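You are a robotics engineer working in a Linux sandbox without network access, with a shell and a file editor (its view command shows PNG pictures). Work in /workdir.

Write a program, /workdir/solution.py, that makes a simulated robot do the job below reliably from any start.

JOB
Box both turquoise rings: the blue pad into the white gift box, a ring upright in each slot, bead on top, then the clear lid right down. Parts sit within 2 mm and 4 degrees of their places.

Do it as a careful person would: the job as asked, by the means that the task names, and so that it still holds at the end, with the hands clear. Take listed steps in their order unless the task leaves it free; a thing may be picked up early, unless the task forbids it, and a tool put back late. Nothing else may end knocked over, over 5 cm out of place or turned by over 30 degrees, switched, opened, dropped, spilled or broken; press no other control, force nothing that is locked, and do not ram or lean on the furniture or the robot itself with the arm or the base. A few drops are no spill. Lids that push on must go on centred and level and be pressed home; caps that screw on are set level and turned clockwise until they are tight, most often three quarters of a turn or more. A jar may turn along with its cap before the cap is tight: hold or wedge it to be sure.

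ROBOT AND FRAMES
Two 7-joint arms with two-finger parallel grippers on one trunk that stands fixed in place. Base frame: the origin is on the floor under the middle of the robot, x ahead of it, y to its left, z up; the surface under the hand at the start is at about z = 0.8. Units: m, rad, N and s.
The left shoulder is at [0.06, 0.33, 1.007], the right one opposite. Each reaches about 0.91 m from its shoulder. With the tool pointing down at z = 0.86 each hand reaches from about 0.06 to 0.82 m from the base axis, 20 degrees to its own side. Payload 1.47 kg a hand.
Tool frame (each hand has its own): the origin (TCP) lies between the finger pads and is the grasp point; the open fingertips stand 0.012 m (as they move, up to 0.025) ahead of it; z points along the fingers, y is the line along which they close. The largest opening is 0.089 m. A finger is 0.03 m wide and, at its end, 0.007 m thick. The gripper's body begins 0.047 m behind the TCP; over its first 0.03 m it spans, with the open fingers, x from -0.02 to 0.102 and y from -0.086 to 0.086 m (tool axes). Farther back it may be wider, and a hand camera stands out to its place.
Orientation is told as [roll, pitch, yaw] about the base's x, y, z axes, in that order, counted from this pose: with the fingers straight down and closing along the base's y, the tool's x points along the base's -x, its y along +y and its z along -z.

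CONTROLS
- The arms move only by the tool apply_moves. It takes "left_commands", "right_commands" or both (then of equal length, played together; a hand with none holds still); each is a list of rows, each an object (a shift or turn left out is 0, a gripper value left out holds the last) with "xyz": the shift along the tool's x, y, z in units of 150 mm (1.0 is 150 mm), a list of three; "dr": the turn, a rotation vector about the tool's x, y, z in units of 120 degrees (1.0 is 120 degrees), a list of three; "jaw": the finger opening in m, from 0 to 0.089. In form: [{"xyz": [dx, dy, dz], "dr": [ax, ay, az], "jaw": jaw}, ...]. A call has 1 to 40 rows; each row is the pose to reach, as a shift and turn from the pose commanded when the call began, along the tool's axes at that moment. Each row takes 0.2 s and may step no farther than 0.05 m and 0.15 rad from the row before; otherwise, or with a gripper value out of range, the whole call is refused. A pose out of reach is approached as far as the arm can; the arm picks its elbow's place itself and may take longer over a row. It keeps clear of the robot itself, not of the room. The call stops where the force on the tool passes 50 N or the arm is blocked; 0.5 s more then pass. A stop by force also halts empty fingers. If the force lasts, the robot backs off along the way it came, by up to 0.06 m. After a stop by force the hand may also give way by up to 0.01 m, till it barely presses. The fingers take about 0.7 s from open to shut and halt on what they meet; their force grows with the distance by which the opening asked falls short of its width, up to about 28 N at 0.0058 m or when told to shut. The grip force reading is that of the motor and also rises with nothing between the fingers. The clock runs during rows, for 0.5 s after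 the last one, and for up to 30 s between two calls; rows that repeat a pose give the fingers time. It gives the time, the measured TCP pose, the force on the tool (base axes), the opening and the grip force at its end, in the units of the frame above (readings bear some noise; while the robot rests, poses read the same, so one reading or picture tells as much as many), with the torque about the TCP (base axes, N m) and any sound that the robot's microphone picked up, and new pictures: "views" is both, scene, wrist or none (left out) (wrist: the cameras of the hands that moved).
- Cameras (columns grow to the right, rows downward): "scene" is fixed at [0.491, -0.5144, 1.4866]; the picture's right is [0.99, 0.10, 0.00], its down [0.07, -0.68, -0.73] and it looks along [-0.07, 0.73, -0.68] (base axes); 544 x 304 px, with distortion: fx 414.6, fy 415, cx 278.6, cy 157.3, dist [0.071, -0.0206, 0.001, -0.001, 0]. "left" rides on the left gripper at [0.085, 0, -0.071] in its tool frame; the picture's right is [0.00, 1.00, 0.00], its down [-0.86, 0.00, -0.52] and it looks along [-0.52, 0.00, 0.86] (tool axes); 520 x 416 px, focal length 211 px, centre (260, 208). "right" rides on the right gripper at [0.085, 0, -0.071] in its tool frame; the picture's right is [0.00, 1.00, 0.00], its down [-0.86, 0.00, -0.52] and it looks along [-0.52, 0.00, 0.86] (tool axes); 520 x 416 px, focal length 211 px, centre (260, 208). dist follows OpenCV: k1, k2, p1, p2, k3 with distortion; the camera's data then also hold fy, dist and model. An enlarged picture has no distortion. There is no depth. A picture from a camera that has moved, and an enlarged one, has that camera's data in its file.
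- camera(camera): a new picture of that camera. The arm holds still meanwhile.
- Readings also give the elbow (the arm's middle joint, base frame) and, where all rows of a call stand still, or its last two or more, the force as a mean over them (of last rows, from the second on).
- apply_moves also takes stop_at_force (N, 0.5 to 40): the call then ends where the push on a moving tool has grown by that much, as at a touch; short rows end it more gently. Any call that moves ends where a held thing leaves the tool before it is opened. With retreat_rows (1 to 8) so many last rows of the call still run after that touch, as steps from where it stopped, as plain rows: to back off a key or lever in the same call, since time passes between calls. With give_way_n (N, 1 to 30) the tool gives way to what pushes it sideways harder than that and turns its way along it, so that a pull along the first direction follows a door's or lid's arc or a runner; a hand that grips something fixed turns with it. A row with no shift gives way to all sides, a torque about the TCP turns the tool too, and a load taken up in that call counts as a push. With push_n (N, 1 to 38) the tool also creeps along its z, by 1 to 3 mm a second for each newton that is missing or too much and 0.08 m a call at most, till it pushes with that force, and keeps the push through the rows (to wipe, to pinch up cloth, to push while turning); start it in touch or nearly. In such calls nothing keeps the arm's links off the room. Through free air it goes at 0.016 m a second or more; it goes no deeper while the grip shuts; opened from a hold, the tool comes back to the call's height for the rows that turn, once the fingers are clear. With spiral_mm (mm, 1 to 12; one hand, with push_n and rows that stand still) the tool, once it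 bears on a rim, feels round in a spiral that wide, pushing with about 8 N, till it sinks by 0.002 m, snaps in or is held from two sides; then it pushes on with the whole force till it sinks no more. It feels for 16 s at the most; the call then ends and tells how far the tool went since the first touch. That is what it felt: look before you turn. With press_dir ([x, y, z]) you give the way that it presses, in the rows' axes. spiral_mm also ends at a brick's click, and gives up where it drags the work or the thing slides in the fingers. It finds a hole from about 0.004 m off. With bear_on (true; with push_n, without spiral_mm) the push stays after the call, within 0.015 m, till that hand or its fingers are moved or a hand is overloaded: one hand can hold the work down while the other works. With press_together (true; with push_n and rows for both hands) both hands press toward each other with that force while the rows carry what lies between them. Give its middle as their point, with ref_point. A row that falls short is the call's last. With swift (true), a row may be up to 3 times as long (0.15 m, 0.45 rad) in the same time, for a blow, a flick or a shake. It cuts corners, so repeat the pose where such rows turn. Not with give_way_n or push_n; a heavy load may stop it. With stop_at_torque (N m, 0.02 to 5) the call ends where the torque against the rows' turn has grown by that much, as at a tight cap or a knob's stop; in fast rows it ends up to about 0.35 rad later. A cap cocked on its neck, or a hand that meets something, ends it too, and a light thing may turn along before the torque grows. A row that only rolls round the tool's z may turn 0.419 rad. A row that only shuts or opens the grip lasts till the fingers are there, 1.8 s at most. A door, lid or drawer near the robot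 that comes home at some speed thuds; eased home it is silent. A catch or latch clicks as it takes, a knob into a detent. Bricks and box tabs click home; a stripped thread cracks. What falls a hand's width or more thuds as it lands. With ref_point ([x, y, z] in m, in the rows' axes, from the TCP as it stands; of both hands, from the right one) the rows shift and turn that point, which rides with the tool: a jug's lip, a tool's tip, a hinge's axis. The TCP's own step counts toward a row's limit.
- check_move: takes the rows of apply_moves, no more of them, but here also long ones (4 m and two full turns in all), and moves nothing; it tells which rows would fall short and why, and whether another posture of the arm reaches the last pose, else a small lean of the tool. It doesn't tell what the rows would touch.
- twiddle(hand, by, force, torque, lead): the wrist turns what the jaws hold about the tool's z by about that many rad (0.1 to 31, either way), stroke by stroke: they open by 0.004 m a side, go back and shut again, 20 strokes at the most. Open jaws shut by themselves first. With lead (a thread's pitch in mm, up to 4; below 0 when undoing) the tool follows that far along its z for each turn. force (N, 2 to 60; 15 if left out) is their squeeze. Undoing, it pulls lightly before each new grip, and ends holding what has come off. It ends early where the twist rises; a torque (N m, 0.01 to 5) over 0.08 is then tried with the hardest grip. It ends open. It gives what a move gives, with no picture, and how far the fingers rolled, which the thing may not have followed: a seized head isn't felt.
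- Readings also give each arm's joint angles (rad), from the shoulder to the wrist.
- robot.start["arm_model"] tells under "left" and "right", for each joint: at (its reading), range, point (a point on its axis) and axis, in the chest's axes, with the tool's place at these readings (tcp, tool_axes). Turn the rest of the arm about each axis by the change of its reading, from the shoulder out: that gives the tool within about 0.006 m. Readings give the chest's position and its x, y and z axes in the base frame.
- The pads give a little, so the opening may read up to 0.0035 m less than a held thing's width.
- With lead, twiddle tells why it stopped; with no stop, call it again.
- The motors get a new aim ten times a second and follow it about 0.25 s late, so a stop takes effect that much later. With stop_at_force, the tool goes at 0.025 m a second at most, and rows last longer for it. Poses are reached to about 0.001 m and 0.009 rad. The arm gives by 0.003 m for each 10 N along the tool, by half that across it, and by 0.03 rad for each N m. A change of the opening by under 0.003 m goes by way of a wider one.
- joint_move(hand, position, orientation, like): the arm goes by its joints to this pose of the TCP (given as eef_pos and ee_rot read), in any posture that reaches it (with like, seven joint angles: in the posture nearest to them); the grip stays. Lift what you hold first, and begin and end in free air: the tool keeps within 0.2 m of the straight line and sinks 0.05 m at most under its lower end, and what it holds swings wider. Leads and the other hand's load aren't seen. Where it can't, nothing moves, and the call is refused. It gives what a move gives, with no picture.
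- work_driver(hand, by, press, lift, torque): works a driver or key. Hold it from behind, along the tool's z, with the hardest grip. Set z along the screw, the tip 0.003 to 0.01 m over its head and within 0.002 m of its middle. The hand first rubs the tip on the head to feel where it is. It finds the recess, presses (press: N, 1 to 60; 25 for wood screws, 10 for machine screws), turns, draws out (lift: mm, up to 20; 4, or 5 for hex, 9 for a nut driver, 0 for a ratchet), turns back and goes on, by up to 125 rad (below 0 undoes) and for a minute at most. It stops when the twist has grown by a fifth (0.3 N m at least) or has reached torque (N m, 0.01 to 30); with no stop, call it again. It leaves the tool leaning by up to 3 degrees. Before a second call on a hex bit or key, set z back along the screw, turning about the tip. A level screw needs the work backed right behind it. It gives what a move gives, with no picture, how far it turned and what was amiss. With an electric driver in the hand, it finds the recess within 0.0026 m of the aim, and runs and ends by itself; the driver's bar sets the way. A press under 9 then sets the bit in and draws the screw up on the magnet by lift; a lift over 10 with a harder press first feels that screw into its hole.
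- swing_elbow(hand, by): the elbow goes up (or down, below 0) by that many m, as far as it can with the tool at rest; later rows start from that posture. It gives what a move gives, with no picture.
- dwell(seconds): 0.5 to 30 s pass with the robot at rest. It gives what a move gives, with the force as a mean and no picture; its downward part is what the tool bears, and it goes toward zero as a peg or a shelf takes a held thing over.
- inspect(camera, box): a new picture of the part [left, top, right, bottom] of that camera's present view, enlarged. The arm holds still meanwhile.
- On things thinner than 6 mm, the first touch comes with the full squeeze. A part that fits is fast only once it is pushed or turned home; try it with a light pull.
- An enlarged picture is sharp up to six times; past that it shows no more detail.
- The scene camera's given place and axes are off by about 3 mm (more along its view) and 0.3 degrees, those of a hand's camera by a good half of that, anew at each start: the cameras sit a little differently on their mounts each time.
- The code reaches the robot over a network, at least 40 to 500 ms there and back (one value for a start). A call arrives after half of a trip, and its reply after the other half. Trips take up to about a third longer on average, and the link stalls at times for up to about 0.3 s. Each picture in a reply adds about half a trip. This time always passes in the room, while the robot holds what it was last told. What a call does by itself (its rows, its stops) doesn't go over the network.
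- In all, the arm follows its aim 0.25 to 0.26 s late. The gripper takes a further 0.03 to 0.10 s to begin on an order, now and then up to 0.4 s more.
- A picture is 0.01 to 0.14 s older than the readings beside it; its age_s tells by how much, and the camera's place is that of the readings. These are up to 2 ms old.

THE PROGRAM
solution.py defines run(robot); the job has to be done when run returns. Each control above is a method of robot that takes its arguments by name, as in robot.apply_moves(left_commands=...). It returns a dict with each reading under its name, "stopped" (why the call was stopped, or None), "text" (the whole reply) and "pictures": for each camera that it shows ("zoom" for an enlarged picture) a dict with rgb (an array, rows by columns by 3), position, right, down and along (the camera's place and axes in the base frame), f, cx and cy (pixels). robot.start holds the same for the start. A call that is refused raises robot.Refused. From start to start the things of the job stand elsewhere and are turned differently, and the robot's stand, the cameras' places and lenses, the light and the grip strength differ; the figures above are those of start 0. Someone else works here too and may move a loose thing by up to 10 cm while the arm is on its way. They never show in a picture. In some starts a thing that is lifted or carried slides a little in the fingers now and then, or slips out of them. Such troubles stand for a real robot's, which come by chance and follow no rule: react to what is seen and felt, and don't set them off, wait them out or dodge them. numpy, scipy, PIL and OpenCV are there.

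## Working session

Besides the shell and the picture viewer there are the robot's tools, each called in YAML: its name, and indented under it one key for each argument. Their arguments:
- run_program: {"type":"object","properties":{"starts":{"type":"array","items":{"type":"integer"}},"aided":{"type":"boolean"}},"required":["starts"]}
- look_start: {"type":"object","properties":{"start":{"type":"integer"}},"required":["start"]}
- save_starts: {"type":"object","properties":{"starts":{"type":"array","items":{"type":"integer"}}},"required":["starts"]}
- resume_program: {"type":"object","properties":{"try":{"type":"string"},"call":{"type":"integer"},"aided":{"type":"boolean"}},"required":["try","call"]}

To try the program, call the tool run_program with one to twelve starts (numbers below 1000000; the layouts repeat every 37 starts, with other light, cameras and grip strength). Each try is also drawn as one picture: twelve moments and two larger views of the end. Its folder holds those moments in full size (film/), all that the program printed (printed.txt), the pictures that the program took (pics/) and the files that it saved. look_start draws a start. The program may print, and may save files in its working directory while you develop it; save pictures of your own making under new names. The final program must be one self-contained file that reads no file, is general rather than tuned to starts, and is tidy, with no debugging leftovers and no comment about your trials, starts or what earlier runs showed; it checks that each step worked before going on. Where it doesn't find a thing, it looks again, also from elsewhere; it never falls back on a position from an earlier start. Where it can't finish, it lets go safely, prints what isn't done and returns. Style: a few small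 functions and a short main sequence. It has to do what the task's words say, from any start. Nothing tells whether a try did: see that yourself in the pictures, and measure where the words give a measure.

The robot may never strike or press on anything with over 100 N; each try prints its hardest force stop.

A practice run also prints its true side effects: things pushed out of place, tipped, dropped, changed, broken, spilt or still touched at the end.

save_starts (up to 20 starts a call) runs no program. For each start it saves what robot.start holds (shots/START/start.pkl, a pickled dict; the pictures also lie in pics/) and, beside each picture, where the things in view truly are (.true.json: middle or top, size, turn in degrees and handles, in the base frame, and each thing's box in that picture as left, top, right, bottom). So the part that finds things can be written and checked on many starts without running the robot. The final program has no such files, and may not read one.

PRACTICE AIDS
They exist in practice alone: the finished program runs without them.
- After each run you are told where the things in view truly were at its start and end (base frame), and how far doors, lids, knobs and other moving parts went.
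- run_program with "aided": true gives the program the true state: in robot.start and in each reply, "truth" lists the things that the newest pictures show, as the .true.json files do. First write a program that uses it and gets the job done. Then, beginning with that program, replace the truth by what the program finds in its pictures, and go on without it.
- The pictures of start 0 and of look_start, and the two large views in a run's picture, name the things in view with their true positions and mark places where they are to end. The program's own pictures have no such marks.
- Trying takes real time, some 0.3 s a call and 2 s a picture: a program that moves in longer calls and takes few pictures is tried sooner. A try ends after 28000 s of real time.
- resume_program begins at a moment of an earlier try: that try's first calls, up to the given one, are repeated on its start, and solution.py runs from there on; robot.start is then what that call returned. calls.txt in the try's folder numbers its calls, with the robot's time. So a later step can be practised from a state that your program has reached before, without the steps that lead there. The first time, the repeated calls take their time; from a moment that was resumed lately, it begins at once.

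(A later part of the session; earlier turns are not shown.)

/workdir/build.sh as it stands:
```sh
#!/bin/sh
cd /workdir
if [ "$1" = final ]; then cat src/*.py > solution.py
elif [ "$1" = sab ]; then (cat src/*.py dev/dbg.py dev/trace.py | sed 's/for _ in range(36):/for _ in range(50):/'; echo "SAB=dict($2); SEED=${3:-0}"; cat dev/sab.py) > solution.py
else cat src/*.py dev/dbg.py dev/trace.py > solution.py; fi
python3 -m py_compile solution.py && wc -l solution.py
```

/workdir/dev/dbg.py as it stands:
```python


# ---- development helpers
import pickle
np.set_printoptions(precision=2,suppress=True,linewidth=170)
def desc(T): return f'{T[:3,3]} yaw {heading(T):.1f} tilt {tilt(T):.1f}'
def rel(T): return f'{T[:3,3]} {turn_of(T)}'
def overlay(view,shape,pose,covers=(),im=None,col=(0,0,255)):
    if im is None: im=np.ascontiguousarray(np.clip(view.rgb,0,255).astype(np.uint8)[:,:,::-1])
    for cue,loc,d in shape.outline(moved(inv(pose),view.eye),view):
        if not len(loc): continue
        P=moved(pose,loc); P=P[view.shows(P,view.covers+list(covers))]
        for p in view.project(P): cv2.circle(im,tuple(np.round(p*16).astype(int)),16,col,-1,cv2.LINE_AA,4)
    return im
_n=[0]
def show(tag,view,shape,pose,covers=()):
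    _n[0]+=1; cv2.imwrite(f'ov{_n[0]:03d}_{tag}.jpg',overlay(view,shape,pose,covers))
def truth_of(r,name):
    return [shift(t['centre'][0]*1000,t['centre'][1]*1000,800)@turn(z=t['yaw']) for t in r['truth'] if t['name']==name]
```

run_program:
  starts: [112,114,118,121,105,111]
  aided: true

```text
start 112: the program ran to its end; ended at 948 s after 533 calls; force stops 0; side effects: none; picture: runs/030_start112/film.png
truly, at the start (base frame, m): gift box middle [0.617, 0.17, 0.809], turned 133.0 degrees; slotted pad middle [0.456, 0.195, 0.81], turned -93.0 degrees; turquoise ring middle [0.4, 0.018, 0.813], turned 169.0 degrees; turquoise ring middle [0.592, 0.041, 0.813], turned 1.0 degrees; clear lid middle [0.494, -0.029, 0.817], turned -55.0 degrees; ring holder middle [0.47, 0.083, 0.809], turned -90.0 degrees; side nippers handle middle [0.514, -0.299, 0.806], turned to 25.0 degrees (shut 25.0, open 0.0); side nippers middle [0.476, -0.294, 0.806], turned 92.0 degrees; drying cloth middle [0.551, 0.353, 0.801]; lamp shade middle [0.617, -0.393, 1.149], turned to 0.0 degrees (shut -40.0, open 40.0); round-nose pliers middle [0.704, -0.274, 0.805], turned -32.0 degrees; round-nose pliers handle middle [0.674, -0.3, 0.806], turned to 18.3 degrees (shut 18.0, open 0.0); buffing block middle [0.796, -0.014, 0.824]; silver wire spool middle [0.811, -0.172, 0.828], turned -90.0 degrees; wooden block middle [0.806, -0.024, 0.808], turned -86.0 degrees; silver wire spool middle [0.811, -0.222, 0.828], turned -90.0 degrees
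truly, at the end (base frame, m): gift box middle [0.616, 0.164, 0.809], turned 122.0 degrees; slotted pad middle [0.616, 0.164, 0.814], turned -148.0 degrees; turquoise ring middle [0.61, 0.172, 0.826], turned -149.0 degrees; turquoise ring middle [0.622, 0.155, 0.826], turned 32.0 degrees; clear lid middle [0.617, 0.164, 0.829], turned 32.0 degrees; side nippers middle [0.476, -0.294, 0.806], turned 92.0 degrees; side nippers handle middle [0.514, -0.299, 0.806], turned to 25.0 degrees (shut 25.0, open 0.0); lamp shade middle [0.617, -0.393, 1.149], turned to 0.0 degrees (shut -40.0, open 40.0); drying cloth middle [0.551, 0.353, 0.801]; ring holder middle [0.47, 0.083, 0.809], turned -90.0 degrees; crimping pliers middle [0.548, -0.488, 0.805], turned 10.0 degrees; crimping pliers handle middle [0.546, -0.518, 0.805], turned to 15.8 degrees (shut 16.0, open 0.0); round-nose pliers handle middle [0.674, -0.3, 0.806], turned to 18.3 degrees (shut 18.0, open 0.0); flat-nose pliers middle [0.689, -0.382, 0.805], turned -6.0 degrees; flat-nose pliers handle middle [0.676, -0.413, 0.806], turned to 13.4 degrees (shut 13.0, open 0.0); round-nose pliers middle [0.704, -0.274, 0.805], turned -32.0 degrees
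truly, parts that move: side nippers handle turns from 25 (shut) to 0 (open) degrees: 25 at the start, 25 to 25 on the way, 25 at the end; lamp shade turns from -40 (shut) to 40 (open) degrees: 0 at the start, 0 to 0 on the way, 0 at the end; round-nose pliers handle turns from 18 (shut) to 0 (open) degrees: 18.3 at the start, 18.3 to 18.3 on the way, 18.3 at the end; crimping pliers handle turns from 16 (shut) to 0 (open) degrees: 15.8 at the start, 15.8 to 15.8 on the way, 15.8 at the end; flat-nose pliers handle turns from 13 (shut) to 0 (open) degrees: 13.4 at the start, 13.4 to 13.4 on the way, 13.4 at the end
[948] Both rings are boxed.

start 114: the program ran to its end; ended at 922 s after 522 calls; force stops 0; side effects: none; picture: runs/030_start114/film.png
truly, at the start (base frame, m): gift box middle [0.567, -0.106, 0.809], turned 166.0 degrees; slotted pad middle [0.57, 0.019, 0.81], turned 88.0 degrees; turquoise ring middle [0.432, -0.249, 0.813], turned 167.0 degrees; turquoise ring middle [0.505, -0.146, 0.813], turned 138.0 degrees; clear lid middle [0.52, -0.257, 0.817], turned -95.0 degrees; ring holder middle [0.47, -0.067, 0.809], turned -90.0 degrees; side nippers middle [0.476, -0.444, 0.806], turned 92.0 degrees; lamp shade middle [0.617, -0.543, 1.149], turned to 0.0 degrees (shut -40.0, open 40.0); drying cloth middle [0.551, 0.203, 0.801]; side nippers handle middle [0.514, -0.449, 0.806], turned to 25.0 degrees (shut 25.0, open 0.0)
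truly, at the end (base frame, m): gift box middle [0.561, -0.104, 0.809], turned 164.0 degrees; slotted pad middle [0.561, -0.104, 0.814], turned 74.0 degrees; turquoise ring middle [0.551, -0.101, 0.826], turned 74.0 degrees; turquoise ring middle [0.571, -0.106, 0.826], turned 74.0 degrees; clear lid middle [0.561, -0.104, 0.829], turned -106.0 degrees; side nippers middle [0.476, -0.444, 0.806], turned 92.0 degrees; side nippers handle middle [0.514, -0.449, 0.806], turned to 25.0 degrees (shut 25.0, open 0.0); drying cloth middle [0.551, 0.203, 0.801]; ring holder middle [0.47, -0.067, 0.809], turned -90.0 degrees; lamp shade middle [0.617, -0.543, 1.149], turned to 0.0 degrees (shut -40.0, open 40.0); round-nose pliers handle middle [0.674, -0.45, 0.806], turned to 18.3 degrees (shut 18.0, open 0.0); round-nose pliers middle [0.704, -0.424, 0.805], turned -32.0 degrees
truly, parts that move: lamp shade turns from -40 (shut) to 40 (open) degrees: 0 at the start, 0 to 0 on the way, 0 at the end; side nippers handle turns from 25 (shut) to 0 (open) degrees: 25 at the start, 25 to 25 on the way, 25 at the end; round-nose pliers handle turns from 18 (shut) to 0 (open) degrees: 18.3 at the start, 18.3 to 18.3 on the way, 18.3 at the end
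[922] Both rings are boxed.

start 118: the program ran to its end; ended at 1290 s after 789 calls; force stops 0; side effects: none; picture: runs/030_start118/film.png
truly, at the start (base frame, m): gift box middle [0.612, 0.044, 0.809], turned 78.0 degrees; slotted pad middle [0.488, 0.0, 0.81], turned -112.0 degrees; turquoise ring middle [0.416, -0.017, 0.813], turned 129.0 degrees; turquoise ring middle [0.583, -0.034, 0.813], turned 26.0 degrees; clear lid middle [0.564, -0.164, 0.817], turned 143.0 degrees; ring holder middle [0.47, -0.067, 0.809], turned -90.0 degrees; drying cloth middle [0.551, 0.203, 0.801]
truly, at the end (base frame, m): gift box middle [0.613, 0.034, 0.809], turned 80.0 degrees; slotted pad middle [0.613, 0.035, 0.814], turned -100.0 degrees; turquoise ring middle [0.603, 0.037, 0.826], turned 78.0 degrees; turquoise ring middle [0.623, 0.032, 0.826], turned 80.0 degrees; clear lid middle [0.613, 0.035, 0.829], turned 170.0 degrees; side nippers middle [0.477, -0.444, 0.806], turned 92.0 degrees; side nippers handle middle [0.514, -0.449, 0.806], turned to 25.0 degrees (shut 25.0, open 0.0); drying cloth middle [0.551, 0.203, 0.801]; ring holder middle [0.47, -0.067, 0.809], turned -89.0 degrees; round-nose pliers handle middle [0.674, -0.449, 0.806], turned to 18.3 degrees (shut 18.0, open 0.0); round-nose pliers middle [0.704, -0.424, 0.805], turned -32.0 degrees
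truly, parts that move: side nippers handle turns from 25 (shut) to 0 (open) degrees: 25 at the start, 25 to 25 on the way, 25 at the end; round-nose pliers handle turns from 18 (shut) to 0 (open) degrees: 18.3 at the start, 18.3 to 18.3 on the way, 18.3 at the end
[545] Trouble: the second ring would not go into its place
[689] Trouble: the second ring has slipped
[838] Trouble: the second ring is not where it was
[1113] Trouble: the right hand met something or lost its load
[1290] Both rings are boxed.

start 121: the program ran to its end; ended at 722 s after 454 calls; force stops 0; side effects: none; picture: runs/030_start121/film.png
truly, at the start (base frame, m): gift box middle [0.648, -0.158, 0.809], turned -95.0 degrees; slotted pad middle [0.513, 0.037, 0.81], turned 98.0 degrees; turquoise ring middle [0.548, -0.241, 0.813], turned 98.0 degrees; turquoise ring middle [0.608, -0.009, 0.813], turned 132.0 degrees; clear lid middle [0.478, -0.243, 0.817], turned -34.0 degrees; drying cloth middle [0.551, 0.203, 0.801]; ring holder middle [0.47, -0.067, 0.809], turned -90.0 degrees; lamp shade middle [0.617, -0.543, 1.149], turned to 0.0 degrees (shut -40.0, open 40.0); side nippers middle [0.476, -0.444, 0.806], turned 92.0 degrees; side nippers handle middle [0.514, -0.449, 0.806], turned to 25.0 degrees (shut 25.0, open 0.0)
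truly, at the end (base frame, m): gift box middle [0.563, -0.185, 0.809], turned -99.0 degrees; slotted pad middle [0.563, -0.185, 0.814], turned 81.0 degrees; turquoise ring middle [0.553, -0.184, 0.826], turned 82.0 degrees; turquoise ring middle [0.574, -0.186, 0.826], turned 81.0 degrees; clear lid middle [0.564, -0.185, 0.829], turned -9.0 degrees; side nippers middle [0.476, -0.444, 0.806], turned 92.0 degrees; side nippers handle middle [0.514, -0.449, 0.806], turned to 25.0 degrees (shut 25.0, open 0.0); drying cloth middle [0.551, 0.203, 0.801]; ring holder middle [0.47, -0.067, 0.809], turned -90.0 degrees; lamp shade middle [0.617, -0.543, 1.149], turned to 0.0 degrees (shut -40.0, open 40.0); round-nose pliers handle middle [0.674, -0.45, 0.806], turned to 18.3 degrees (shut 18.0, open 0.0); round-nose pliers middle [0.704, -0.424, 0.805], turned -32.0 degrees
truly, parts that move: lamp shade turns from -40 (shut) to 40 (open) degrees: 0 at the start, 0 to 0 on the way, 0 at the end; side nippers handle turns from 25 (shut) to 0 (open) degrees: 25 at the start, 25 to 25 on the way, 25 at the end; round-nose pliers handle turns from 18 (shut) to 0 (open) degrees: 18.3 at the start, 18.3 to 18.3 on the way, 18.3 at the end
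[722] Both rings are boxed.

start 105: the program ran to its end; ended at 619 s after 366 calls; force stops 0; side effects: none; picture: runs/030_start105/film.png
truly, at the start (base frame, m): gift box middle [0.708, -0.042, 0.809], turned -3.0 degrees; slotted pad middle [0.667, 0.069, 0.81], turned -86.0 degrees; turquoise ring middle [0.484, 0.072, 0.813], turned -128.0 degrees; turquoise ring middle [0.546, -0.12, 0.813], turned -179.0 degrees; clear lid middle [0.621, -0.138, 0.817], turned -1.0 degrees; ring holder middle [0.52, -0.017, 0.809], turned -90.0 degrees; drying cloth middle [0.601, 0.253, 0.801]; side nippers middle [0.526, -0.394, 0.806], turned 92.0 degrees; side nippers handle middle [0.564, -0.399, 0.806], turned to 25.0 degrees (shut 25.0, open 0.0); lamp shade middle [0.667, -0.493, 1.149], turned to 0.0 degrees (shut -40.0, open 40.0)
truly, at the end (base frame, m): gift box middle [0.709, -0.036, 0.809], turned -4.0 degrees; slotted pad middle [0.709, -0.035, 0.814], turned -94.0 degrees; turquoise ring middle [0.719, -0.036, 0.826], turned -94.0 degrees; turquoise ring middle [0.698, -0.035, 0.826], turned 85.0 degrees; clear lid middle [0.708, -0.036, 0.829], turned -94.0 degrees; side nippers middle [0.526, -0.394, 0.806], turned 92.0 degrees; side nippers handle middle [0.564, -0.399, 0.806], turned to 25.0 degrees (shut 25.0, open 0.0); drying cloth middle [0.601, 0.253, 0.801]; lamp shade middle [0.667, -0.493, 1.149], turned to 0.0 degrees (shut -40.0, open 40.0); ring holder middle [0.52, -0.017, 0.809], turned -90.0 degrees; crimping pliers middle [0.598, -0.588, 0.805], turned 10.0 degrees; round-nose pliers handle middle [0.724, -0.4, 0.806], turned to 18.3 degrees (shut 18.0, open 0.0)
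truly, parts that move: side nippers handle turns from 25 (shut) to 0 (open) degrees: 25 at the start, 25 to 25 on the way, 25 at the end; lamp shade turns from -40 (shut) to 40 (open) degrees: 0 at the start, 0 to 0 on the way, 0 at the end; round-nose pliers handle turns from 18 (shut) to 0 (open) degrees: 18.3 at the start, 18.3 to 18.3 on the way, 18.3 at the end
[619] Both rings are boxed.

start 111: the program ran to its end; ended at 1061 s after 628 calls; force stops 0; side effects: none; picture: runs/030_start111/film.png
truly, at the start (base frame, m): gift box middle [0.605, 0.083, 0.809], turned 157.0 degrees; slotted pad middle [0.649, 0.195, 0.81], turned 29.0 degrees; turquoise ring middle [0.509, -0.081, 0.813], turned 36.0 degrees; turquoise ring middle [0.481, 0.007, 0.813], turned -51.0 degrees; clear lid middle [0.648, -0.022, 0.817], turned 7.0 degrees; ring holder middle [0.47, 0.083, 0.809], turned -90.0 degrees; side nippers middle [0.476, -0.294, 0.806], turned 92.0 degrees; side nippers handle middle [0.514, -0.299, 0.806], turned to 25.0 degrees (shut 25.0, open 0.0); drying cloth middle [0.551, 0.353, 0.801]; lamp shade middle [0.617, -0.393, 1.149], turned to 0.0 degrees (shut -40.0, open 40.0); round-nose pliers middle [0.704, -0.274, 0.805], turned -32.0 degrees; round-nose pliers handle middle [0.674, -0.3, 0.806], turned to 18.3 degrees (shut 18.0, open 0.0); buffing block middle [0.796, -0.014, 0.824]; flat-nose pliers middle [0.689, -0.382, 0.805], turned -6.0 degrees; silver wire spool middle [0.811, -0.172, 0.828], turned -90.0 degrees; silver wire spool middle [0.811, -0.222, 0.828], turned -90.0 degrees
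truly, at the end (base frame, m): gift box middle [0.602, 0.083, 0.809], turned 156.0 degrees; slotted pad middle [0.603, 0.083, 0.814], turned 66.0 degrees; turquoise ring middle [0.612, 0.078, 0.826], turned 66.0 degrees; turquoise ring middle [0.593, 0.087, 0.826], turned 66.0 degrees; clear lid middle [0.602, 0.083, 0.829], turned -24.0 degrees; side nippers middle [0.476, -0.294, 0.806], turned 92.0 degrees; side nippers handle middle [0.514, -0.299, 0.806], turned to 25.0 degrees (shut 25.0, open 0.0); lamp shade middle [0.617, -0.393, 1.149], turned to 0.0 degrees (shut -40.0, open 40.0); drying cloth middle [0.551, 0.353, 0.801]; ring holder middle [0.471, 0.083, 0.809], turned -90.0 degrees; crimping pliers middle [0.548, -0.488, 0.805], turned 10.0 degrees; crimping pliers handle middle [0.546, -0.518, 0.805], turned to 15.8 degrees (shut 16.0, open 0.0); round-nose pliers handle middle [0.674, -0.3, 0.806], turned to 18.3 degrees (shut 18.0, open 0.0); flat-nose pliers middle [0.689, -0.382, 0.805], turned -6.0 degrees; flat-nose pliers handle middle [0.676, -0.413, 0.806], turned to 13.4 degrees (shut 13.0, open 0.0); round-nose pliers middle [0.704, -0.274, 0.805], turned -32.0 degrees
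truly, parts that move: side nippers handle turns from 25 (shut) to 0 (open) degrees: 25 at the start, 25 to 25 on the way, 25 at the end; lamp shade turns from -40 (shut) to 40 (open) degrees: 0 at the start, 0 to 0 on the way, 0 at the end; round-nose pliers handle turns from 18 (shut) to 0 (open) degrees: 18.3 at the start, 18.3 to 18.3 on the way, 18.3 at the end; crimping pliers handle turns from 16 (shut) to 0 (open) degrees: 15.8 at the start, 15.8 to 15.8 on the way, 15.8 at the end; flat-nose pliers handle turns from 13 (shut) to 0 (open) degrees: 13.4 at the start, 13.4 to 13.4 on the way, 13.4 at the end
[743] Trouble: the right hand met something or lost its load
[865] Trouble: the lid is not where it was
[1061] Both rings are boxed.
```

```bash
cd /workdir; sh dev/sum2.sh runs/030_* | cut -c1-330; grep -H "ROUTE rolled" runs/030_*/trace.txt
```

```text
== runs/030_start105
[95] pad>box r w45 gc8 l16/15:
[153] first>pad r w11 gc0 l9/9: hand(0.3 0.4 -1.6|1 0 -1 q0.93) [221] STOP roll [(0.813, 0), (0.825, 53)] NS(10.8 -0.1 -4.1|-1 52 -3)
[244] first>pad r w11 gc38 l12/65:
[331] second>pad r w15 gc19 l20/20: s2.4 NS(-0.3 0.1 -0.0|0 -0 4)
[408] second>pad r w15 gc19 l19/20: s1.9 NS(0.1 0.2 0.3|-0 0 -5)
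[471] second>pad r w15 gc19 l20/20:
[549] lid>box r w58 gc0 l16/15: hand(-0.1 0.7 -3.1|1 0 0 q0.93) s2.1 [619] Both rings are boxed.
== runs/030_start111
[114] pad>box l w45 gc0 l0/0:
[170] first>pad l w11 gc0 l0/0: s2.2 [233] STOP roll [(0.813, 0), (0.825, 53)] NS(-11.6 0.8 -5.2|-2 -51 6)
[257] first>pad l w11 gc6 l4/50:
[346] second>pad l w11 gc0 l0/0: s2.0 [418] STOP roll [(0.825, 53), (0.826, 0)] NS(10.4 0.7 -3.7|-1 51 2)
[463] first>ring holder l w11 gc0 l0/0: s11.3 s1.2 NS(10.4 0.7 -3.7|-1 51 2)
[548] second>pad l w11 gc6 l11/39:
[625] first>pad l w11 gc0 l0/0: s2.2
[720] lid>box r w58 gc0 l7/8: DROP [743]d met something or lost its load;
[856] lid>box r w58 gc0 l7/8: [865]the lid is not where it was;
[977] lid>box l w58 gc0 l0/0: [1061] Both rings are boxed.
== runs/030_start112
[88] pad>box l w45 gc0 l0/0:
[141] first>pad l w11 gc0 l0/0: [205] STOP roll [(0.813, 0), (0.825, 53)] NS(-11.3 0.3 -4.6|-0 -50 8)
[230] first>pad l w11 gc6 l24/24: NS(-1.1 -0.3 1.6|0 -0 8)
[272] first>pad l w11 gc0 l0/0: s13.4 s11.6 NS(-1.4 -0.2 0.7|2 -10 2)
[372] first>pad l w11 gc0 l10/0: hand(1.1 -0.5 -1.1|-2 0 -2 q0.89) NS(-0.7 -0.0 0.6|-2 -5 7)
[435] first>pad l w11 gc0 l5/0: hand(-0.1 0.4 -0.3|2 -0 -8 q0.82) s1.8
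[534] second>pad l w11 gc0 l0/0: s1.8 [608] STOP roll [(0.825, 53), (0.826, 0)] NS(-11.0 -0.1 -4.6|2 -48 5)
[646] second>pad l w11 gc6 l43/4: NS(-1.0 -0.3 1.0|-2 -11 -7)
[711] second>pad l w15 gc19 l11/0: s11.8 s14.6 hand(-0.6 0.8 -0.3|1 3 8 q0.91) s3.4
[882] lid>box l w58 gc0 l0/0: s2.0 [948] Both rings are boxed.
== runs/030_start114
[105] pad>box r w45 gc0 l0/0: s3.7
[155] first>pad r w11 gc0 l0/0: s1.9 [226] STOP roll [(0.813, 0), (0.825, 54)] NS(-10.4 1.2 -2.9|-7 -52 1)
[260] first>pad l w11 gc6 l6/50:
[354] second>pad r w11 gc0 l0/0: s3.5 [414] STOP roll [(0.825, 53), (0.826, 0)] NS(10.8 0.1 -4.0|-2 47 10)
[452] first>ring holder r w11 gc0 l0/0: s1.9 NS(10.8 0.1 -4.0|-2 47 10)
[517] second>pad r w11 gc6 l2/45: NS(10.6 -0.6 -4.4|-1 48 -6)
[555] second>pad r w11 gc6 l3/50: NS(0.3 0.3 0.6|-4 7 -4)
[606] second>pad l w11 gc0 l8/0: s12.8 hand(0.3 0.2 0.0|0 -0 -4 q0.86) s11.6 s13.1 hand(0.9 0.2 -1.1|2 -0 4 q0.9)
[767] first>pad r w11 gc0 l0/0: s3.5
[853] lid>box r w58 gc0 l0/0: s1.9 [922] Both rings are boxed.
== runs/030_start118
[79] pad>box l w45 gc0 l0/0:
[121] first>pad l w11 gc0 l0/0: [184] STOP roll [(0.813, 0), (0.825, 54)] NS(-11.1 0.7 -4.0|-3 -53 -3)
[207] first>pad l w11 gc6 l3/50:
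[288] second>pad r w11 gc0 l0/0: s1.3 [337] STOP roll [(0.825, 53), (0.826, 0)] NS(10.4 -0.0 -4.8|7 52 7)
[393] first>ring holder l w11 gc0 l0/0: NS(10.4 -0.0 -4.8|7 52 7)
[432] second>pad l w11 gc6 l9/50: hand(0.0 -0.3 -1.9|-2 0 1 q0.87) s9.7 s9.0 hand(0.5 -0.5 -4.0|-1 -0 1 q0.85) s4.1 s6.9 [545]ring would not go into its place;
[655] second>None l w19.6 gc14 l46/24: hand(0.0 -0.0 0.0|0 -0 -0 q0.32) [689]the second ring has slipped;
[776] first>pad l w11 gc0 l0/0:
[832] second>None r w19.6 gc14 l0/0: [838] second ring is not where it was;
[944] second>None r w19.6 gc14 l0/0: s1.1
[1014] second>pad r w15 gc23 l51/30: hand(0.1 -0.3 1.0|0 -0 0 q0.86)
[1096] lid>box r w58 gc0 l0/0: DROP [1113]d met something or lost its load;
[1193] lid>box r w58 gc0 l4/3: hand(0.2 -0.1 -7.0|-0 -1 0 q0.99) s8.9 s8.0 s1.9 [1290] Both rings are boxed.
== runs/030_start121
[123] pad>box r w45 gc0 l0/0:
[175] first>pad r w11 gc0 l0/0: s1.5 [232] STOP roll [(0.813, 0), (0.825, 54)] NS(-11.1 -0.1 -3.9|-1 -48 11)
[253] first>pad r w11 gc6 l9/39: NS(-3.3 -0.2 0.3|-1 -14 0)
[288] first>pad r w11 gc0 l9/4: s2.7
[359] second>pad r w11 gc0 l0/0: s1.6 [419] STOP roll [(0.825, 53), (0.826, 0)] NS(10.7 -0.3 -4.1|-1 53 -2)
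[457] first>ring holder r w11 gc0 l0/0: NS(10.7 -0.3 -4.1|-1 53 -2)
[511] second>pad r w11 gc6 l3/50:
[568] first>pad r w11 gc0 l0/0: s2.2
[652] lid>box r w58 gc0 l0/0: s1.6 s4.8 [722] Both rings are boxed.
runs/030_start105/trace.txt:[275] ROUTE rolled [-0.01  0.55  1.14] [-0.04 -0.02  0.19]
runs/030_start111/trace.txt:[287] ROUTE rolled [0.44 0.15 0.9 ] [-0.11 -0.01 -0.07]
runs/030_start111/trace.txt:[578] ROUTE rolled [-0.09  0.34  1.29] [0.05 0.14 0.12]
runs/030_start112/trace.txt:[258] ROUTE rolled [-0.25  0.46  0.5 ] [0.25 0.35 0.27]
runs/030_start112/trace.txt:[683] ROUTE rolled [ 0.14 -0.24  1.01] [-0.15  0.02 -0.17]
runs/030_start114/trace.txt:[288] ROUTE rolled [-0.49 -0.1   1.31] [-0.05 -0.07  0.1 ]
runs/030_start114/trace.txt:[541] ROUTE rolled [-0.06  0.24  1.47] [-0.14  0.02  0.12]
runs/030_start114/trace.txt:[582] ROUTE rolled [0.29 0.01 0.59] [-0.24  0.13  0.04]
runs/030_start118/trace.txt:[229] ROUTE rolled [0.37 0.09 0.93] [-0.21 -0.1   0.19]
runs/030_start121/trace.txt:[275] ROUTE rolled [0.09 0.18 1.05] [ 0.02 -0.01 -0.16]
runs/030_start121/trace.txt:[528] ROUTE rolled [ 0.33 -0.03  0.92] [-0.35  0.08  0.01]
```

```bash
cd /workdir; ./build.sh final; cp -r src dev/src_029; grep -n -E "open\(|pickle|truth|imwrite|import |print\(" solution.py; awk 'length>100' solution.py | wc -l; python3 -m pyflakes solution.py 2>&1 | head
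```

```text
1568 solution.py
6:from collections import Counter, namedtuple
7:from functools import cache
8:from heapq import heapify, heappop, heappush
9:from itertools import product
11:import cv2
12:import numpy as np
13:from numpy.linalg import inv, norm
14:from scipy.spatial.transform import Rotation
1558:            print("Trouble:", trouble)
1566:        print("The hands may not be clear:", trouble)
1568:    print("Not in place: " + ", ".join(undone) if undone else "Both rings are boxed.")
0
python3.13: No module named pyflakes
```

run_program:
  starts: [122,123,124,125,126,127,128,129,130,131,132,133]

```text
start 122: the program ran to its end; ended at 395 s after 234 calls; force stops 0; side effects: none; picture: runs/031_start122/film.png
truly, at the start (base frame, m): gift box middle [0.677, -0.067, 0.809], turned -6.0 degrees; slotted pad middle [0.715, 0.028, 0.81], turned 39.0 degrees; turquoise ring middle [0.524, -0.077, 0.813], turned 176.0 degrees; turquoise ring middle [0.58, 0.044, 0.813], turned -152.0 degrees; clear lid middle [0.645, -0.2, 0.817], turned -147.0 degrees; side nippers middle [0.576, -0.394, 0.806], turned 92.0 degrees; drying cloth middle [0.651, 0.253, 0.801]; ring holder middle [0.57, -0.017, 0.809], turned -90.0 degrees; side nippers handle middle [0.614, -0.399, 0.806], turned to 25.0 degrees (shut 25.0, open 0.0); lamp shade middle [0.717, -0.493, 1.149], turned to 0.0 degrees (shut -40.0, open 40.0)
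truly, at the end (base frame, m): gift box middle [0.676, -0.066, 0.809], turned -7.0 degrees; slotted pad middle [0.676, -0.066, 0.814], turned 83.0 degrees; turquoise ring middle [0.686, -0.067, 0.826], turned 81.0 degrees; turquoise ring middle [0.665, -0.064, 0.826], turned -97.0 degrees; clear lid middle [0.676, -0.066, 0.829], turned 83.0 degrees; side nippers middle [0.576, -0.394, 0.806], turned 92.0 degrees; side nippers handle middle [0.614, -0.399, 0.806], turned to 25.0 degrees (shut 25.0, open 0.0); drying cloth middle [0.651, 0.253, 0.801]; lamp shade middle [0.717, -0.493, 1.149], turned to 0.0 degrees (shut -40.0, open 40.0); ring holder middle [0.57, -0.017, 0.809], turned -90.0 degrees
truly, parts that move: side nippers handle turns from 25 (shut) to 0 (open) degrees: 25 at the start, 25 to 25 on the way, 25 at the end; lamp shade turns from -40 (shut) to 40 (open) degrees: 0 at the start, 0 to 0 on the way, 0 at the end; round-nose pliers handle turns from 18 (shut) to 0 (open) degrees: 18.3 at the start, 18.3 to 18.3 on the way, 18.3 at the end
Both rings are boxed.

start 123: the program ran to its end; ended at 392 s after 252 calls; force stops 0; side effects: none; picture: runs/031_start123/film.png
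truly, at the start (base frame, m): gift box middle [0.647, -0.109, 0.809], turned 6.0 degrees; slotted pad middle [0.679, -0.02, 0.81], turned -136.0 degrees; turquoise ring middle [0.553, -0.121, 0.813], turned -159.0 degrees; turquoise ring middle [0.628, 0.035, 0.813], turned -11.0 degrees; clear lid middle [0.647, -0.24, 0.817], turned -39.0 degrees; drying cloth middle [0.601, 0.203, 0.801]; ring holder middle [0.52, -0.067, 0.809], turned -90.0 degrees; lamp shade middle [0.667, -0.543, 1.149], turned to 0.0 degrees (shut -40.0, open 40.0); side nippers middle [0.526, -0.444, 0.806], turned 92.0 degrees; side nippers handle middle [0.564, -0.449, 0.806], turned to 25.0 degrees (shut 25.0, open 0.0)
truly, at the end (base frame, m): gift box middle [0.648, -0.106, 0.809], turned 5.0 degrees; slotted pad middle [0.649, -0.106, 0.814], turned -85.0 degrees; turquoise ring middle [0.659, -0.105, 0.826], turned -85.0 degrees; turquoise ring middle [0.638, -0.107, 0.826], turned -85.0 degrees; clear lid middle [0.649, -0.106, 0.829], turned 5.0 degrees; side nippers middle [0.526, -0.444, 0.806], turned 92.0 degrees; side nippers handle middle [0.564, -0.449, 0.806], turned to 25.0 degrees (shut 25.0, open 0.0); drying cloth middle [0.601, 0.203, 0.801]; ring holder middle [0.52, -0.067, 0.809], turned -90.0 degrees; lamp shade middle [0.667, -0.543, 1.149], turned to 0.0 degrees (shut -40.0, open 40.0)
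truly, parts that move: lamp shade turns from -40 (shut) to 40 (open) degrees: 0 at the start, 0 to 0 on the way, 0 at the end; side nippers handle turns from 25 (shut) to 0 (open) degrees: 25 at the start, 25 to 25 on the way, 25 at the end; round-nose pliers handle turns from 18 (shut) to 0 (open) degrees: 18.3 at the start, 18.3 to 18.3 on the way, 18.3 at the end
Both rings are boxed.

start 124: the program ran to its end; ended at 463 s after 290 calls; force stops 0; side effects: none; picture: runs/031_start124/film.png
truly, at the start (base frame, m): gift box middle [0.711, -0.082, 0.809], turned -120.0 degrees; slotted pad middle [0.559, 0.072, 0.81], turned 56.0 degrees; turquoise ring middle [0.575, -0.076, 0.813], turned -79.0 degrees; turquoise ring middle [0.697, 0.1, 0.813], turned -76.0 degrees; clear lid middle [0.736, -0.17, 0.817], turned -177.0 degrees; ring holder middle [0.57, -0.017, 0.809], turned -90.0 degrees; drying cloth middle [0.651, 0.253, 0.801]; side nippers middle [0.577, -0.394, 0.806], turned 92.0 degrees
truly, at the end (base frame, m): gift box middle [0.708, -0.079, 0.809], turned -120.0 degrees; slotted pad middle [0.709, -0.079, 0.814], turned 60.0 degrees; turquoise ring middle [0.718, -0.083, 0.826], turned -120.0 degrees; turquoise ring middle [0.699, -0.074, 0.826], turned -119.0 degrees; clear lid middle [0.708, -0.079, 0.829], turned -120.0 degrees; side nippers middle [0.577, -0.394, 0.806], turned 92.0 degrees; side nippers handle middle [0.614, -0.399, 0.806], turned to 25.0 degrees (shut 25.0, open 0.0); drying cloth middle [0.651, 0.253, 0.801]; lamp shade middle [0.717, -0.493, 1.149], turned to 0.0 degrees (shut -40.0, open 40.0); ring holder middle [0.57, -0.017, 0.809], turned -90.0 degrees
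truly, parts that move: side nippers handle turns from 25 (shut) to 0 (open) degrees: 25 at the start, 25 to 25 on the way, 25 at the end; round-nose pliers handle turns from 18 (shut) to 0 (open) degrees: 18.3 at the start, 18.3 to 18.3 on the way, 18.3 at the end; lamp shade turns from -40 (shut) to 40 (open) degrees: 0 at the start, 0 to 0 on the way, 0 at the end
Trouble: the right hand met something or lost its load
Both rings are boxed.

start 125: the program ran to its end; ended at 393 s after 239 calls; force stops 0; side effects: none; picture: runs/031_start125/film.png
truly, at the start (base frame, m): gift box middle [0.668, -0.074, 0.809], turned 151.0 degrees; slotted pad middle [0.558, 0.047, 0.81], turned 114.0 degrees; turquoise ring middle [0.544, -0.137, 0.813], turned -15.0 degrees; turquoise ring middle [0.61, -0.14, 0.813], turned 120.0 degrees; clear lid middle [0.583, -0.254, 0.817], turned -160.0 degrees; ring holder middle [0.52, -0.067, 0.809], turned -90.0 degrees; side nippers middle [0.526, -0.444, 0.806], turned 92.0 degrees; drying cloth middle [0.601, 0.203, 0.801]; side nippers handle middle [0.564, -0.449, 0.806], turned to 25.0 degrees (shut 25.0, open 0.0); lamp shade middle [0.667, -0.543, 1.149], turned to 0.0 degrees (shut -40.0, open 40.0)
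truly, at the end (base frame, m): gift box middle [0.668, -0.07, 0.809], turned 151.0 degrees; slotted pad middle [0.668, -0.071, 0.814], turned 60.0 degrees; turquoise ring middle [0.659, -0.066, 0.826], turned -120.0 degrees; turquoise ring middle [0.677, -0.075, 0.826], turned 60.0 degrees; clear lid middle [0.668, -0.07, 0.829], turned 151.0 degrees; side nippers middle [0.526, -0.444, 0.806], turned 92.0 degrees; side nippers handle middle [0.564, -0.449, 0.806], turned to 25.0 degrees (shut 25.0, open 0.0); drying cloth middle [0.601, 0.203, 0.801]; ring holder middle [0.52, -0.067, 0.809], turned -90.0 degrees; lamp shade middle [0.667, -0.543, 1.149], turned to 0.0 degrees (shut -40.0, open 40.0)
truly, parts that move: side nippers handle turns from 25 (shut) to 0 (open) degrees: 25 at the start, 25 to 25 on the way, 25 at the end; lamp shade turns from -40 (shut) to 40 (open) degrees: 0 at the start, 0 to 0 on the way, 0 at the end; round-nose pliers handle turns from 18 (shut) to 0 (open) degrees: 18.3 at the start, 18.3 to 18.3 on the way, 18.3 at the end
Both rings are boxed.

start 126: the program ran to its end; ended at 413 s after 244 calls; force stops 0; side effects: none; picture: runs/031_start126/film.png
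truly, at the start (base frame, m): gift box middle [0.542, 0.032, 0.809], turned -88.0 degrees; slotted pad middle [0.45, 0.03, 0.81], turned 156.0 degrees; turquoise ring middle [0.449, -0.135, 0.813], turned 67.0 degrees; turquoise ring middle [0.673, -0.124, 0.813], turned 66.0 degrees; clear lid middle [0.671, -0.211, 0.817], turned -168.0 degrees; ring holder middle [0.47, -0.067, 0.809], turned -90.0 degrees; side nippers middle [0.476, -0.444, 0.806], turned 92.0 degrees; side nippers handle middle [0.514, -0.449, 0.806], turned to 25.0 degrees (shut 25.0, open 0.0); lamp shade middle [0.617, -0.543, 1.149], turned to 0.0 degrees (shut -40.0, open 40.0); drying cloth middle [0.551, 0.203, 0.801]; round-nose pliers handle middle [0.674, -0.45, 0.806], turned to 18.3 degrees (shut 18.0, open 0.0); round-nose pliers middle [0.704, -0.424, 0.805], turned -32.0 degrees
truly, at the end (base frame, m): gift box middle [0.583, -0.019, 0.809], turned -87.0 degrees; slotted pad middle [0.583, -0.019, 0.814], turned 93.0 degrees; turquoise ring middle [0.594, -0.018, 0.826], turned 93.0 degrees; turquoise ring middle [0.573, -0.019, 0.826], turned 93.0 degrees; clear lid middle [0.583, -0.018, 0.829], turned -177.0 degrees; side nippers middle [0.476, -0.444, 0.806], turned 92.0 degrees; side nippers handle middle [0.514, -0.449, 0.806], turned to 25.0 degrees (shut 25.0, open 0.0); drying cloth middle [0.551, 0.203, 0.801]; ring holder middle [0.47, -0.067, 0.809], turned -90.0 degrees; lamp shade middle [0.617, -0.543, 1.149], turned to 0.0 degrees (shut -40.0, open 40.0); round-nose pliers handle middle [0.674, -0.45, 0.806], turned to 18.3 degrees (shut 18.0, open 0.0); round-nose pliers middle [0.704, -0.424, 0.805], turned -32.0 degrees
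truly, parts that move: side nippers handle turns from 25 (shut) to 0 (open) degrees: 25 at the start, 25 to 25 on the way, 25 at the end; lamp shade turns from -40 (shut) to 40 (open) degrees: 0 at the start, 0 to 0 on the way, 0 at the end; round-nose pliers handle turns from 18 (shut) to 0 (open) degrees: 18.3 at the start, 18.3 to 18.3 on the way, 18.3 at the end
Both rings are boxed.

start 127: the program ran to its end; ended at 440 s after 227 calls; force stops 0; side effects: none; picture: runs/031_start127/film.png
truly, at the start (base frame, m): gift box middle [0.678, -0.055, 0.809], turned 30.0 degrees; slotted pad middle [0.571, 0.071, 0.81], turned -105.0 degrees; turquoise ring middle [0.5, 0.11, 0.813], turned 132.0 degrees; turquoise ring middle [0.754, -0.038, 0.813], turned 7.0 degrees; clear lid middle [0.673, -0.198, 0.817], turned 112.0 degrees; ring holder middle [0.57, -0.017, 0.809], turned -90.0 degrees; side nippers middle [0.576, -0.394, 0.806], turned 92.0 degrees; side nippers handle middle [0.614, -0.399, 0.806], turned to 25.0 degrees (shut 25.0, open 0.0); lamp shade middle [0.717, -0.493, 1.149], turned to 0.0 degrees (shut -40.0, open 40.0); drying cloth middle [0.651, 0.253, 0.801]
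truly, at the end (base frame, m): gift box middle [0.678, -0.055, 0.809], turned 30.0 degrees; slotted pad middle [0.678, -0.056, 0.814], turned -150.0 degrees; turquoise ring middle [0.672, -0.046, 0.826], turned 30.0 degrees; turquoise ring middle [0.683, -0.065, 0.826], turned 30.0 degrees; clear lid middle [0.678, -0.056, 0.829], turned 30.0 degrees; side nippers middle [0.576, -0.394, 0.806], turned 92.0 degrees; side nippers handle middle [0.614, -0.399, 0.806], turned to 25.0 degrees (shut 25.0, open 0.0); drying cloth middle [0.651, 0.253, 0.801]; lamp shade middle [0.717, -0.493, 1.149], turned to 0.0 degrees (shut -40.0, open 40.0); ring holder middle [0.57, -0.017, 0.809], turned -90.0 degrees
truly, parts that move: side nippers handle turns from 25 (shut) to 0 (open) degrees: 25 at the start, 25 to 25 on the way, 25 at the end; lamp shade turns from -40 (shut) to 40 (open) degrees: 0 at the start, 0 to 0 on the way, 0 at the end; round-nose pliers handle turns from 18 (shut) to 0 (open) degrees: 18.3 at the start, 18.3 to 18.3 on the way, 18.3 at the end
Both rings are boxed.

start 128: the program ran to its end; ended at 384 s after 215 calls; force stops 0; side effects: none; picture: runs/031_start128/film.png
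truly, at the start (base frame, m): gift box middle [0.679, 0.048, 0.809], turned 36.0 degrees; slotted pad middle [0.499, 0.089, 0.81], turned 123.0 degrees; turquoise ring middle [0.513, -0.049, 0.82], turned -84.0 degrees; turquoise ring middle [0.587, 0.094, 0.813], turned -48.0 degrees; clear lid middle [0.637, -0.137, 0.817], turned -167.0 degrees; ring holder middle [0.534, -0.047, 0.809], turned -84.0 degrees; side nippers middle [0.476, -0.394, 0.806], turned 92.0 degrees; side nippers handle middle [0.514, -0.399, 0.806], turned to 25.0 degrees (shut 25.0, open 0.0); drying cloth middle [0.551, 0.253, 0.801]; round-nose pliers middle [0.704, -0.374, 0.805], turned -32.0 degrees; round-nose pliers handle middle [0.674, -0.4, 0.806], turned to 18.3 degrees (shut 18.0, open 0.0); buffing block middle [0.796, -0.114, 0.824]
truly, at the end (base frame, m): gift box middle [0.68, 0.047, 0.809], turned 36.0 degrees; slotted pad middle [0.68, 0.047, 0.814], turned 126.0 degrees; turquoise ring middle [0.671, 0.041, 0.826], turned -54.0 degrees; turquoise ring middle [0.689, 0.052, 0.826], turned -54.0 degrees; clear lid middle [0.68, 0.047, 0.829], turned 126.0 degrees; side nippers middle [0.476, -0.394, 0.806], turned 92.0 degrees; side nippers handle middle [0.514, -0.399, 0.806], turned to 25.0 degrees (shut 25.0, open 0.0); drying cloth middle [0.551, 0.253, 0.801]; ring holder middle [0.534, -0.047, 0.809], turned -84.0 degrees; round-nose pliers handle middle [0.674, -0.4, 0.806], turned to 18.3 degrees (shut 18.0, open 0.0); crimping pliers middle [0.548, -0.588, 0.805], turned 10.0 degrees; round-nose pliers middle [0.704, -0.374, 0.805], turned -32.0 degrees; flat-nose pliers middle [0.689, -0.482, 0.805], turned -6.0 degrees; crimping pliers handle middle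 [0.546, -0.618, 0.805], turned to 15.8 degrees (shut 16.0, open 0.0)
truly, parts that move: side nippers handle turns from 25 (shut) to 0 (open) degrees: 25 at the start, 25 to 25 on the way, 25 at the end; round-nose pliers handle turns from 18 (shut) to 0 (open) degrees: 18.3 at the start, 18.3 to 18.3 on the way, 18.3 at the end; crimping pliers handle turns from 16 (shut) to 0 (open) degrees: 15.8 at the start, 15.8 to 15.8 on the way, 15.8 at the end
Both rings are boxed.

start 129: the program ran to its end; ended at 341 s after 210 calls; force stops 0; side effects: none; picture: runs/031_start129/film.png
truly, at the start (base frame, m): gift box middle [0.708, 0.042, 0.809], turned -170.0 degrees; slotted pad middle [0.596, 0.113, 0.81], turned -93.0 degrees; turquoise ring middle [0.471, -0.189, 0.813], turned 68.0 degrees; turquoise ring middle [0.617, -0.06, 0.813], turned -4.0 degrees; clear lid middle [0.626, -0.162, 0.817], turned 169.0 degrees; ring holder middle [0.52, -0.017, 0.809], turned -90.0 degrees; drying cloth middle [0.601, 0.253, 0.801]; side nippers middle [0.526, -0.394, 0.806], turned 92.0 degrees
truly, at the end (base frame, m): gift box middle [0.708, 0.043, 0.809], turned -170.0 degrees; slotted pad middle [0.708, 0.043, 0.814], turned -170.0 degrees; turquoise ring middle [0.71, 0.032, 0.826], turned -171.0 degrees; turquoise ring middle [0.706, 0.053, 0.826], turned 10.0 degrees; clear lid middle [0.708, 0.043, 0.829], turned -80.0 degrees; side nippers middle [0.526, -0.394, 0.806], turned 92.0 degrees; side nippers handle middle [0.564, -0.399, 0.806], turned to 25.0 degrees (shut 25.0, open 0.0); drying cloth middle [0.601, 0.253, 0.801]; ring holder middle [0.52, -0.017, 0.809], turned -90.0 degrees; crimping pliers middle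 [0.598, -0.588, 0.805], turned 10.0 degrees; round-nose pliers handle middle [0.724, -0.4, 0.806], turned to 18.3 degrees (shut 18.0, open 0.0)
truly, parts that move: side nippers handle turns from 25 (shut) to 0 (open) degrees: 25 at the start, 25 to 25 on the way, 25 at the end; round-nose pliers handle turns from 18 (shut) to 0 (open) degrees: 18.3 at the start, 18.3 to 18.3 on the way, 18.3 at the end; flat-nose pliers handle turns from 13 (shut) to 0 (open) degrees: 13.4 at the start, 13.4 to 13.4 on the way, 13.4 at the end
Both rings are boxed.

start 130: the program ran to its end; ended at 319 s after 211 calls; force stops 0; side effects: none; picture: runs/031_start130/film.png
truly, at the start (base frame, m): gift box middle [0.66, -0.107, 0.809], turned 44.0 degrees; slotted pad middle [0.571, 0.051, 0.81], turned 135.0 degrees; turquoise ring middle [0.501, -0.237, 0.813], turned 115.0 degrees; turquoise ring middle [0.528, -0.081, 0.813], turned -141.0 degrees; clear lid middle [0.481, -0.155, 0.817], turned 62.0 degrees; ring holder middle [0.47, -0.067, 0.809], turned -90.0 degrees; drying cloth middle [0.551, 0.203, 0.801]; side nippers middle [0.476, -0.444, 0.806], turned 92.0 degrees; side nippers handle middle [0.514, -0.449, 0.806], turned to 25.0 degrees (shut 25.0, open 0.0)
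truly, at the end (base frame, m): gift box middle [0.659, -0.107, 0.809], turned 43.0 degrees; slotted pad middle [0.659, -0.106, 0.814], turned 133.0 degrees; turquoise ring middle [0.651, -0.113, 0.826], turned 134.0 degrees; turquoise ring middle [0.667, -0.099, 0.826], turned -47.0 degrees; clear lid middle [0.66, -0.106, 0.829], turned 133.0 degrees; side nippers middle [0.476, -0.444, 0.806], turned 92.0 degrees; side nippers handle middle [0.514, -0.449, 0.806], turned to 25.0 degrees (shut 25.0, open 0.0); drying cloth middle [0.551, 0.203, 0.801]; ring holder middle [0.47, -0.067, 0.809], turned -90.0 degrees; round-nose pliers handle middle [0.674, -0.45, 0.806], turned to 18.3 degrees (shut 18.0, open 0.0); round-nose pliers middle [0.704, -0.424, 0.805], turned -32.0 degrees
truly, parts that move: side nippers handle turns from 25 (shut) to 0 (open) degrees: 25 at the start, 25 to 25 on the way, 25 at the end; round-nose pliers handle turns from 18 (shut) to 0 (open) degrees: 18.3 at the start, 18.3 to 18.3 on the way, 18.3 at the end
Both rings are boxed.

start 131: the program ran to its end; ended at 1014 s after 577 calls; force stops 0; side effects: none; picture: runs/031_start131/film.png
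truly, at the start (base frame, m): gift box middle [0.657, 0.023, 0.809], turned 68.0 degrees; slotted pad middle [0.705, 0.142, 0.81], turned 96.0 degrees; turquoise ring middle [0.448, 0.04, 0.813], turned -157.0 degrees; turquoise ring middle [0.521, 0.115, 0.813], turned 123.0 degrees; clear lid middle [0.54, -0.091, 0.817], turned 169.0 degrees; ring holder middle [0.52, 0.033, 0.809], turned -90.0 degrees; side nippers middle [0.526, -0.344, 0.806], turned 92.0 degrees; side nippers handle middle [0.564, -0.349, 0.806], turned to 25.0 degrees (shut 25.0, open 0.0); round-nose pliers middle [0.754, -0.324, 0.805], turned -32.0 degrees; round-nose pliers handle middle [0.724, -0.35, 0.806], turned to 18.3 degrees (shut 18.0, open 0.0); drying cloth middle [0.601, 0.303, 0.801]
truly, at the end (base frame, m): gift box middle [0.658, 0.019, 0.809], turned 67.0 degrees; slotted pad middle [0.659, 0.018, 0.814], turned 67.0 degrees; turquoise ring middle [0.649, 0.022, 0.826], turned -113.0 degrees; turquoise ring middle [0.668, 0.014, 0.826], turned 67.0 degrees; clear lid middle [0.658, 0.019, 0.829], turned -23.0 degrees; side nippers middle [0.526, -0.344, 0.806], turned 92.0 degrees; side nippers handle middle [0.564, -0.349, 0.806], turned to 25.0 degrees (shut 25.0, open 0.0); drying cloth middle [0.601, 0.303, 0.801]; ring holder middle [0.52, 0.033, 0.809], turned -90.0 degrees; crimping pliers middle [0.598, -0.538, 0.805], turned 10.0 degrees; crimping pliers handle middle [0.596, -0.568, 0.805], turned to 15.8 degrees (shut 16.0, open 0.0); round-nose pliers handle middle [0.724, -0.35, 0.806], turned to 18.3 degrees (shut 18.0, open 0.0)
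truly, parts that move: side nippers handle turns from 25 (shut) to 0 (open) degrees: 25 at the start, 25 to 25 on the way, 25 at the end; round-nose pliers handle turns from 18 (shut) to 0 (open) degrees: 18.3 at the start, 18.3 to 18.3 on the way, 18.3 at the end; crimping pliers handle turns from 16 (shut) to 0 (open) degrees: 15.8 at the start, 15.8 to 15.8 on the way, 15.8 at the end
Trouble: the left hand met something or lost its load
Trouble: the left hand met something or lost its load
Trouble: the left hand met something or lost its load
Trouble: the left hand met something or lost its load
Both rings are boxed.

start 132: the program ran to its end; ended at 360 s after 221 calls; force stops 0; side effects: none; picture: runs/031_start132/film.png
truly, at the start (base frame, m): gift box middle [0.664, 0.007, 0.809], turned -119.0 degrees; slotted pad middle [0.519, 0.103, 0.81], turned -56.0 degrees; turquoise ring middle [0.43, 0.061, 0.813], turned -57.0 degrees; turquoise ring middle [0.448, -0.078, 0.813], turned -135.0 degrees; clear lid middle [0.559, -0.074, 0.817], turned -94.0 degrees; ring holder middle [0.47, -0.017, 0.809], turned -90.0 degrees; side nippers middle [0.476, -0.394, 0.806], turned 92.0 degrees; side nippers handle middle [0.514, -0.399, 0.806], turned to 25.0 degrees (shut 25.0, open 0.0); drying cloth middle [0.551, 0.253, 0.801]; round-nose pliers middle [0.704, -0.374, 0.805], turned -32.0 degrees; round-nose pliers handle middle [0.674, -0.4, 0.806], turned to 18.3 degrees (shut 18.0, open 0.0)
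truly, at the end (base frame, m): gift box middle [0.664, 0.007, 0.809], turned -118.0 degrees; slotted pad middle [0.664, 0.007, 0.814], turned 62.0 degrees; turquoise ring middle [0.673, 0.002, 0.826], turned -118.0 degrees; turquoise ring middle [0.655, 0.013, 0.826], turned -118.0 degrees; clear lid middle [0.664, 0.008, 0.829], turned -28.0 degrees; side nippers middle [0.476, -0.394, 0.806], turned 92.0 degrees; side nippers handle middle [0.514, -0.399, 0.806], turned to 25.0 degrees (shut 25.0, open 0.0); drying cloth middle [0.551, 0.253, 0.801]; ring holder middle [0.47, -0.017, 0.809], turned -90.0 degrees; round-nose pliers handle middle [0.674, -0.4, 0.806], turned to 18.3 degrees (shut 18.0, open 0.0); crimping pliers middle [0.548, -0.588, 0.805], turned 10.0 degrees; round-nose pliers middle [0.704, -0.374, 0.805], turned -32.0 degrees; flat-nose pliers middle [0.689, -0.482, 0.805], turned -6.0 degrees; crimping pliers handle middle [0.546, -0.618, 0.805], turned to 15.8 degrees (shut 16.0, open 0.0)
truly, parts that move: side nippers handle turns from 25 (shut) to 0 (open) degrees: 25 at the start, 25 to 25 on the way, 25 at the end; round-nose pliers handle turns from 18 (shut) to 0 (open) degrees: 18.3 at the start, 18.3 to 18.3 on the way, 18.3 at the end; crimping pliers handle turns from 16 (shut) to 0 (open) degrees: 15.8 at the start, 15.8 to 15.8 on the way, 15.8 at the end
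Both rings are boxed.

start 133: the program ran to its end; ended at 548 s after 328 calls; force stops 0; side effects: none; picture: runs/031_start133/film.png
truly, at the start (base frame, m): gift box middle [0.676, 0.061, 0.809], turned 27.0 degrees; slotted pad middle [0.566, 0.106, 0.81], turned 40.0 degrees; turquoise ring middle [0.458, 0.037, 0.813], turned 65.0 degrees; turquoise ring middle [0.631, 0.019, 0.804], turned -177.0 degrees; clear lid middle [0.449, -0.091, 0.817], turned -64.0 degrees; ring holder middle [0.552, -0.064, 0.809], turned -75.0 degrees; drying cloth middle [0.551, 0.253, 0.801]; side nippers middle [0.476, -0.394, 0.806], turned 92.0 degrees; side nippers handle middle [0.514, -0.399, 0.806], turned to 25.0 degrees (shut 25.0, open 0.0); lamp shade middle [0.617, -0.493, 1.149], turned to 0.0 degrees (shut -40.0, open 40.0)
truly, at the end (base frame, m): gift box middle [0.675, 0.059, 0.809], turned 28.0 degrees; slotted pad middle [0.675, 0.058, 0.814], turned 118.0 degrees; turquoise ring middle [0.685, 0.063, 0.826], turned 118.0 degrees; turquoise ring middle [0.666, 0.054, 0.826], turned -62.0 degrees; clear lid middle [0.675, 0.059, 0.829], turned -62.0 degrees; side nippers middle [0.476, -0.394, 0.806], turned 92.0 degrees; side nippers handle middle [0.514, -0.399, 0.806], turned to 25.0 degrees (shut 25.0, open 0.0); drying cloth middle [0.551, 0.253, 0.801]; lamp shade middle [0.617, -0.493, 1.149], turned to 0.0 degrees (shut -40.0, open 40.0); ring holder middle [0.552, -0.064, 0.809], turned -75.0 degrees; round-nose pliers handle middle [0.674, -0.4, 0.806], turned to 18.3 degrees (shut 18.0, open 0.0); crimping pliers middle [0.548, -0.588, 0.805], turned 10.0 degrees; round-nose pliers middle [0.704, -0.374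, 0.805], turned -32.0 degrees; flat-nose pliers middle [0.689, -0.482, 0.805], turned -6.0 degrees; crimping pliers handle middle [0.546, -0.618, 0.805], turned to 15.8 degrees (shut 16.0, open 0.0)
truly, parts that move: side nippers handle turns from 25 (shut) to 0 (open) degrees: 25 at the start, 25 to 25 on the way, 25 at the end; lamp shade turns from -40 (shut) to 40 (open) degrees: 0 at the start, 0 to 0 on the way, 0 at the end; round-nose pliers handle turns from 18 (shut) to 0 (open) degrees: 18.3 at the start, 18.3 to 18.3 on the way, 18.3 at the end; crimping pliers handle turns from 16 (shut) to 0 (open) degrees: 15.8 at the start, 15.8 to 15.8 on the way, 15.8 at the end
Trouble: the left hand met something or lost its load
Both rings are boxed.
```

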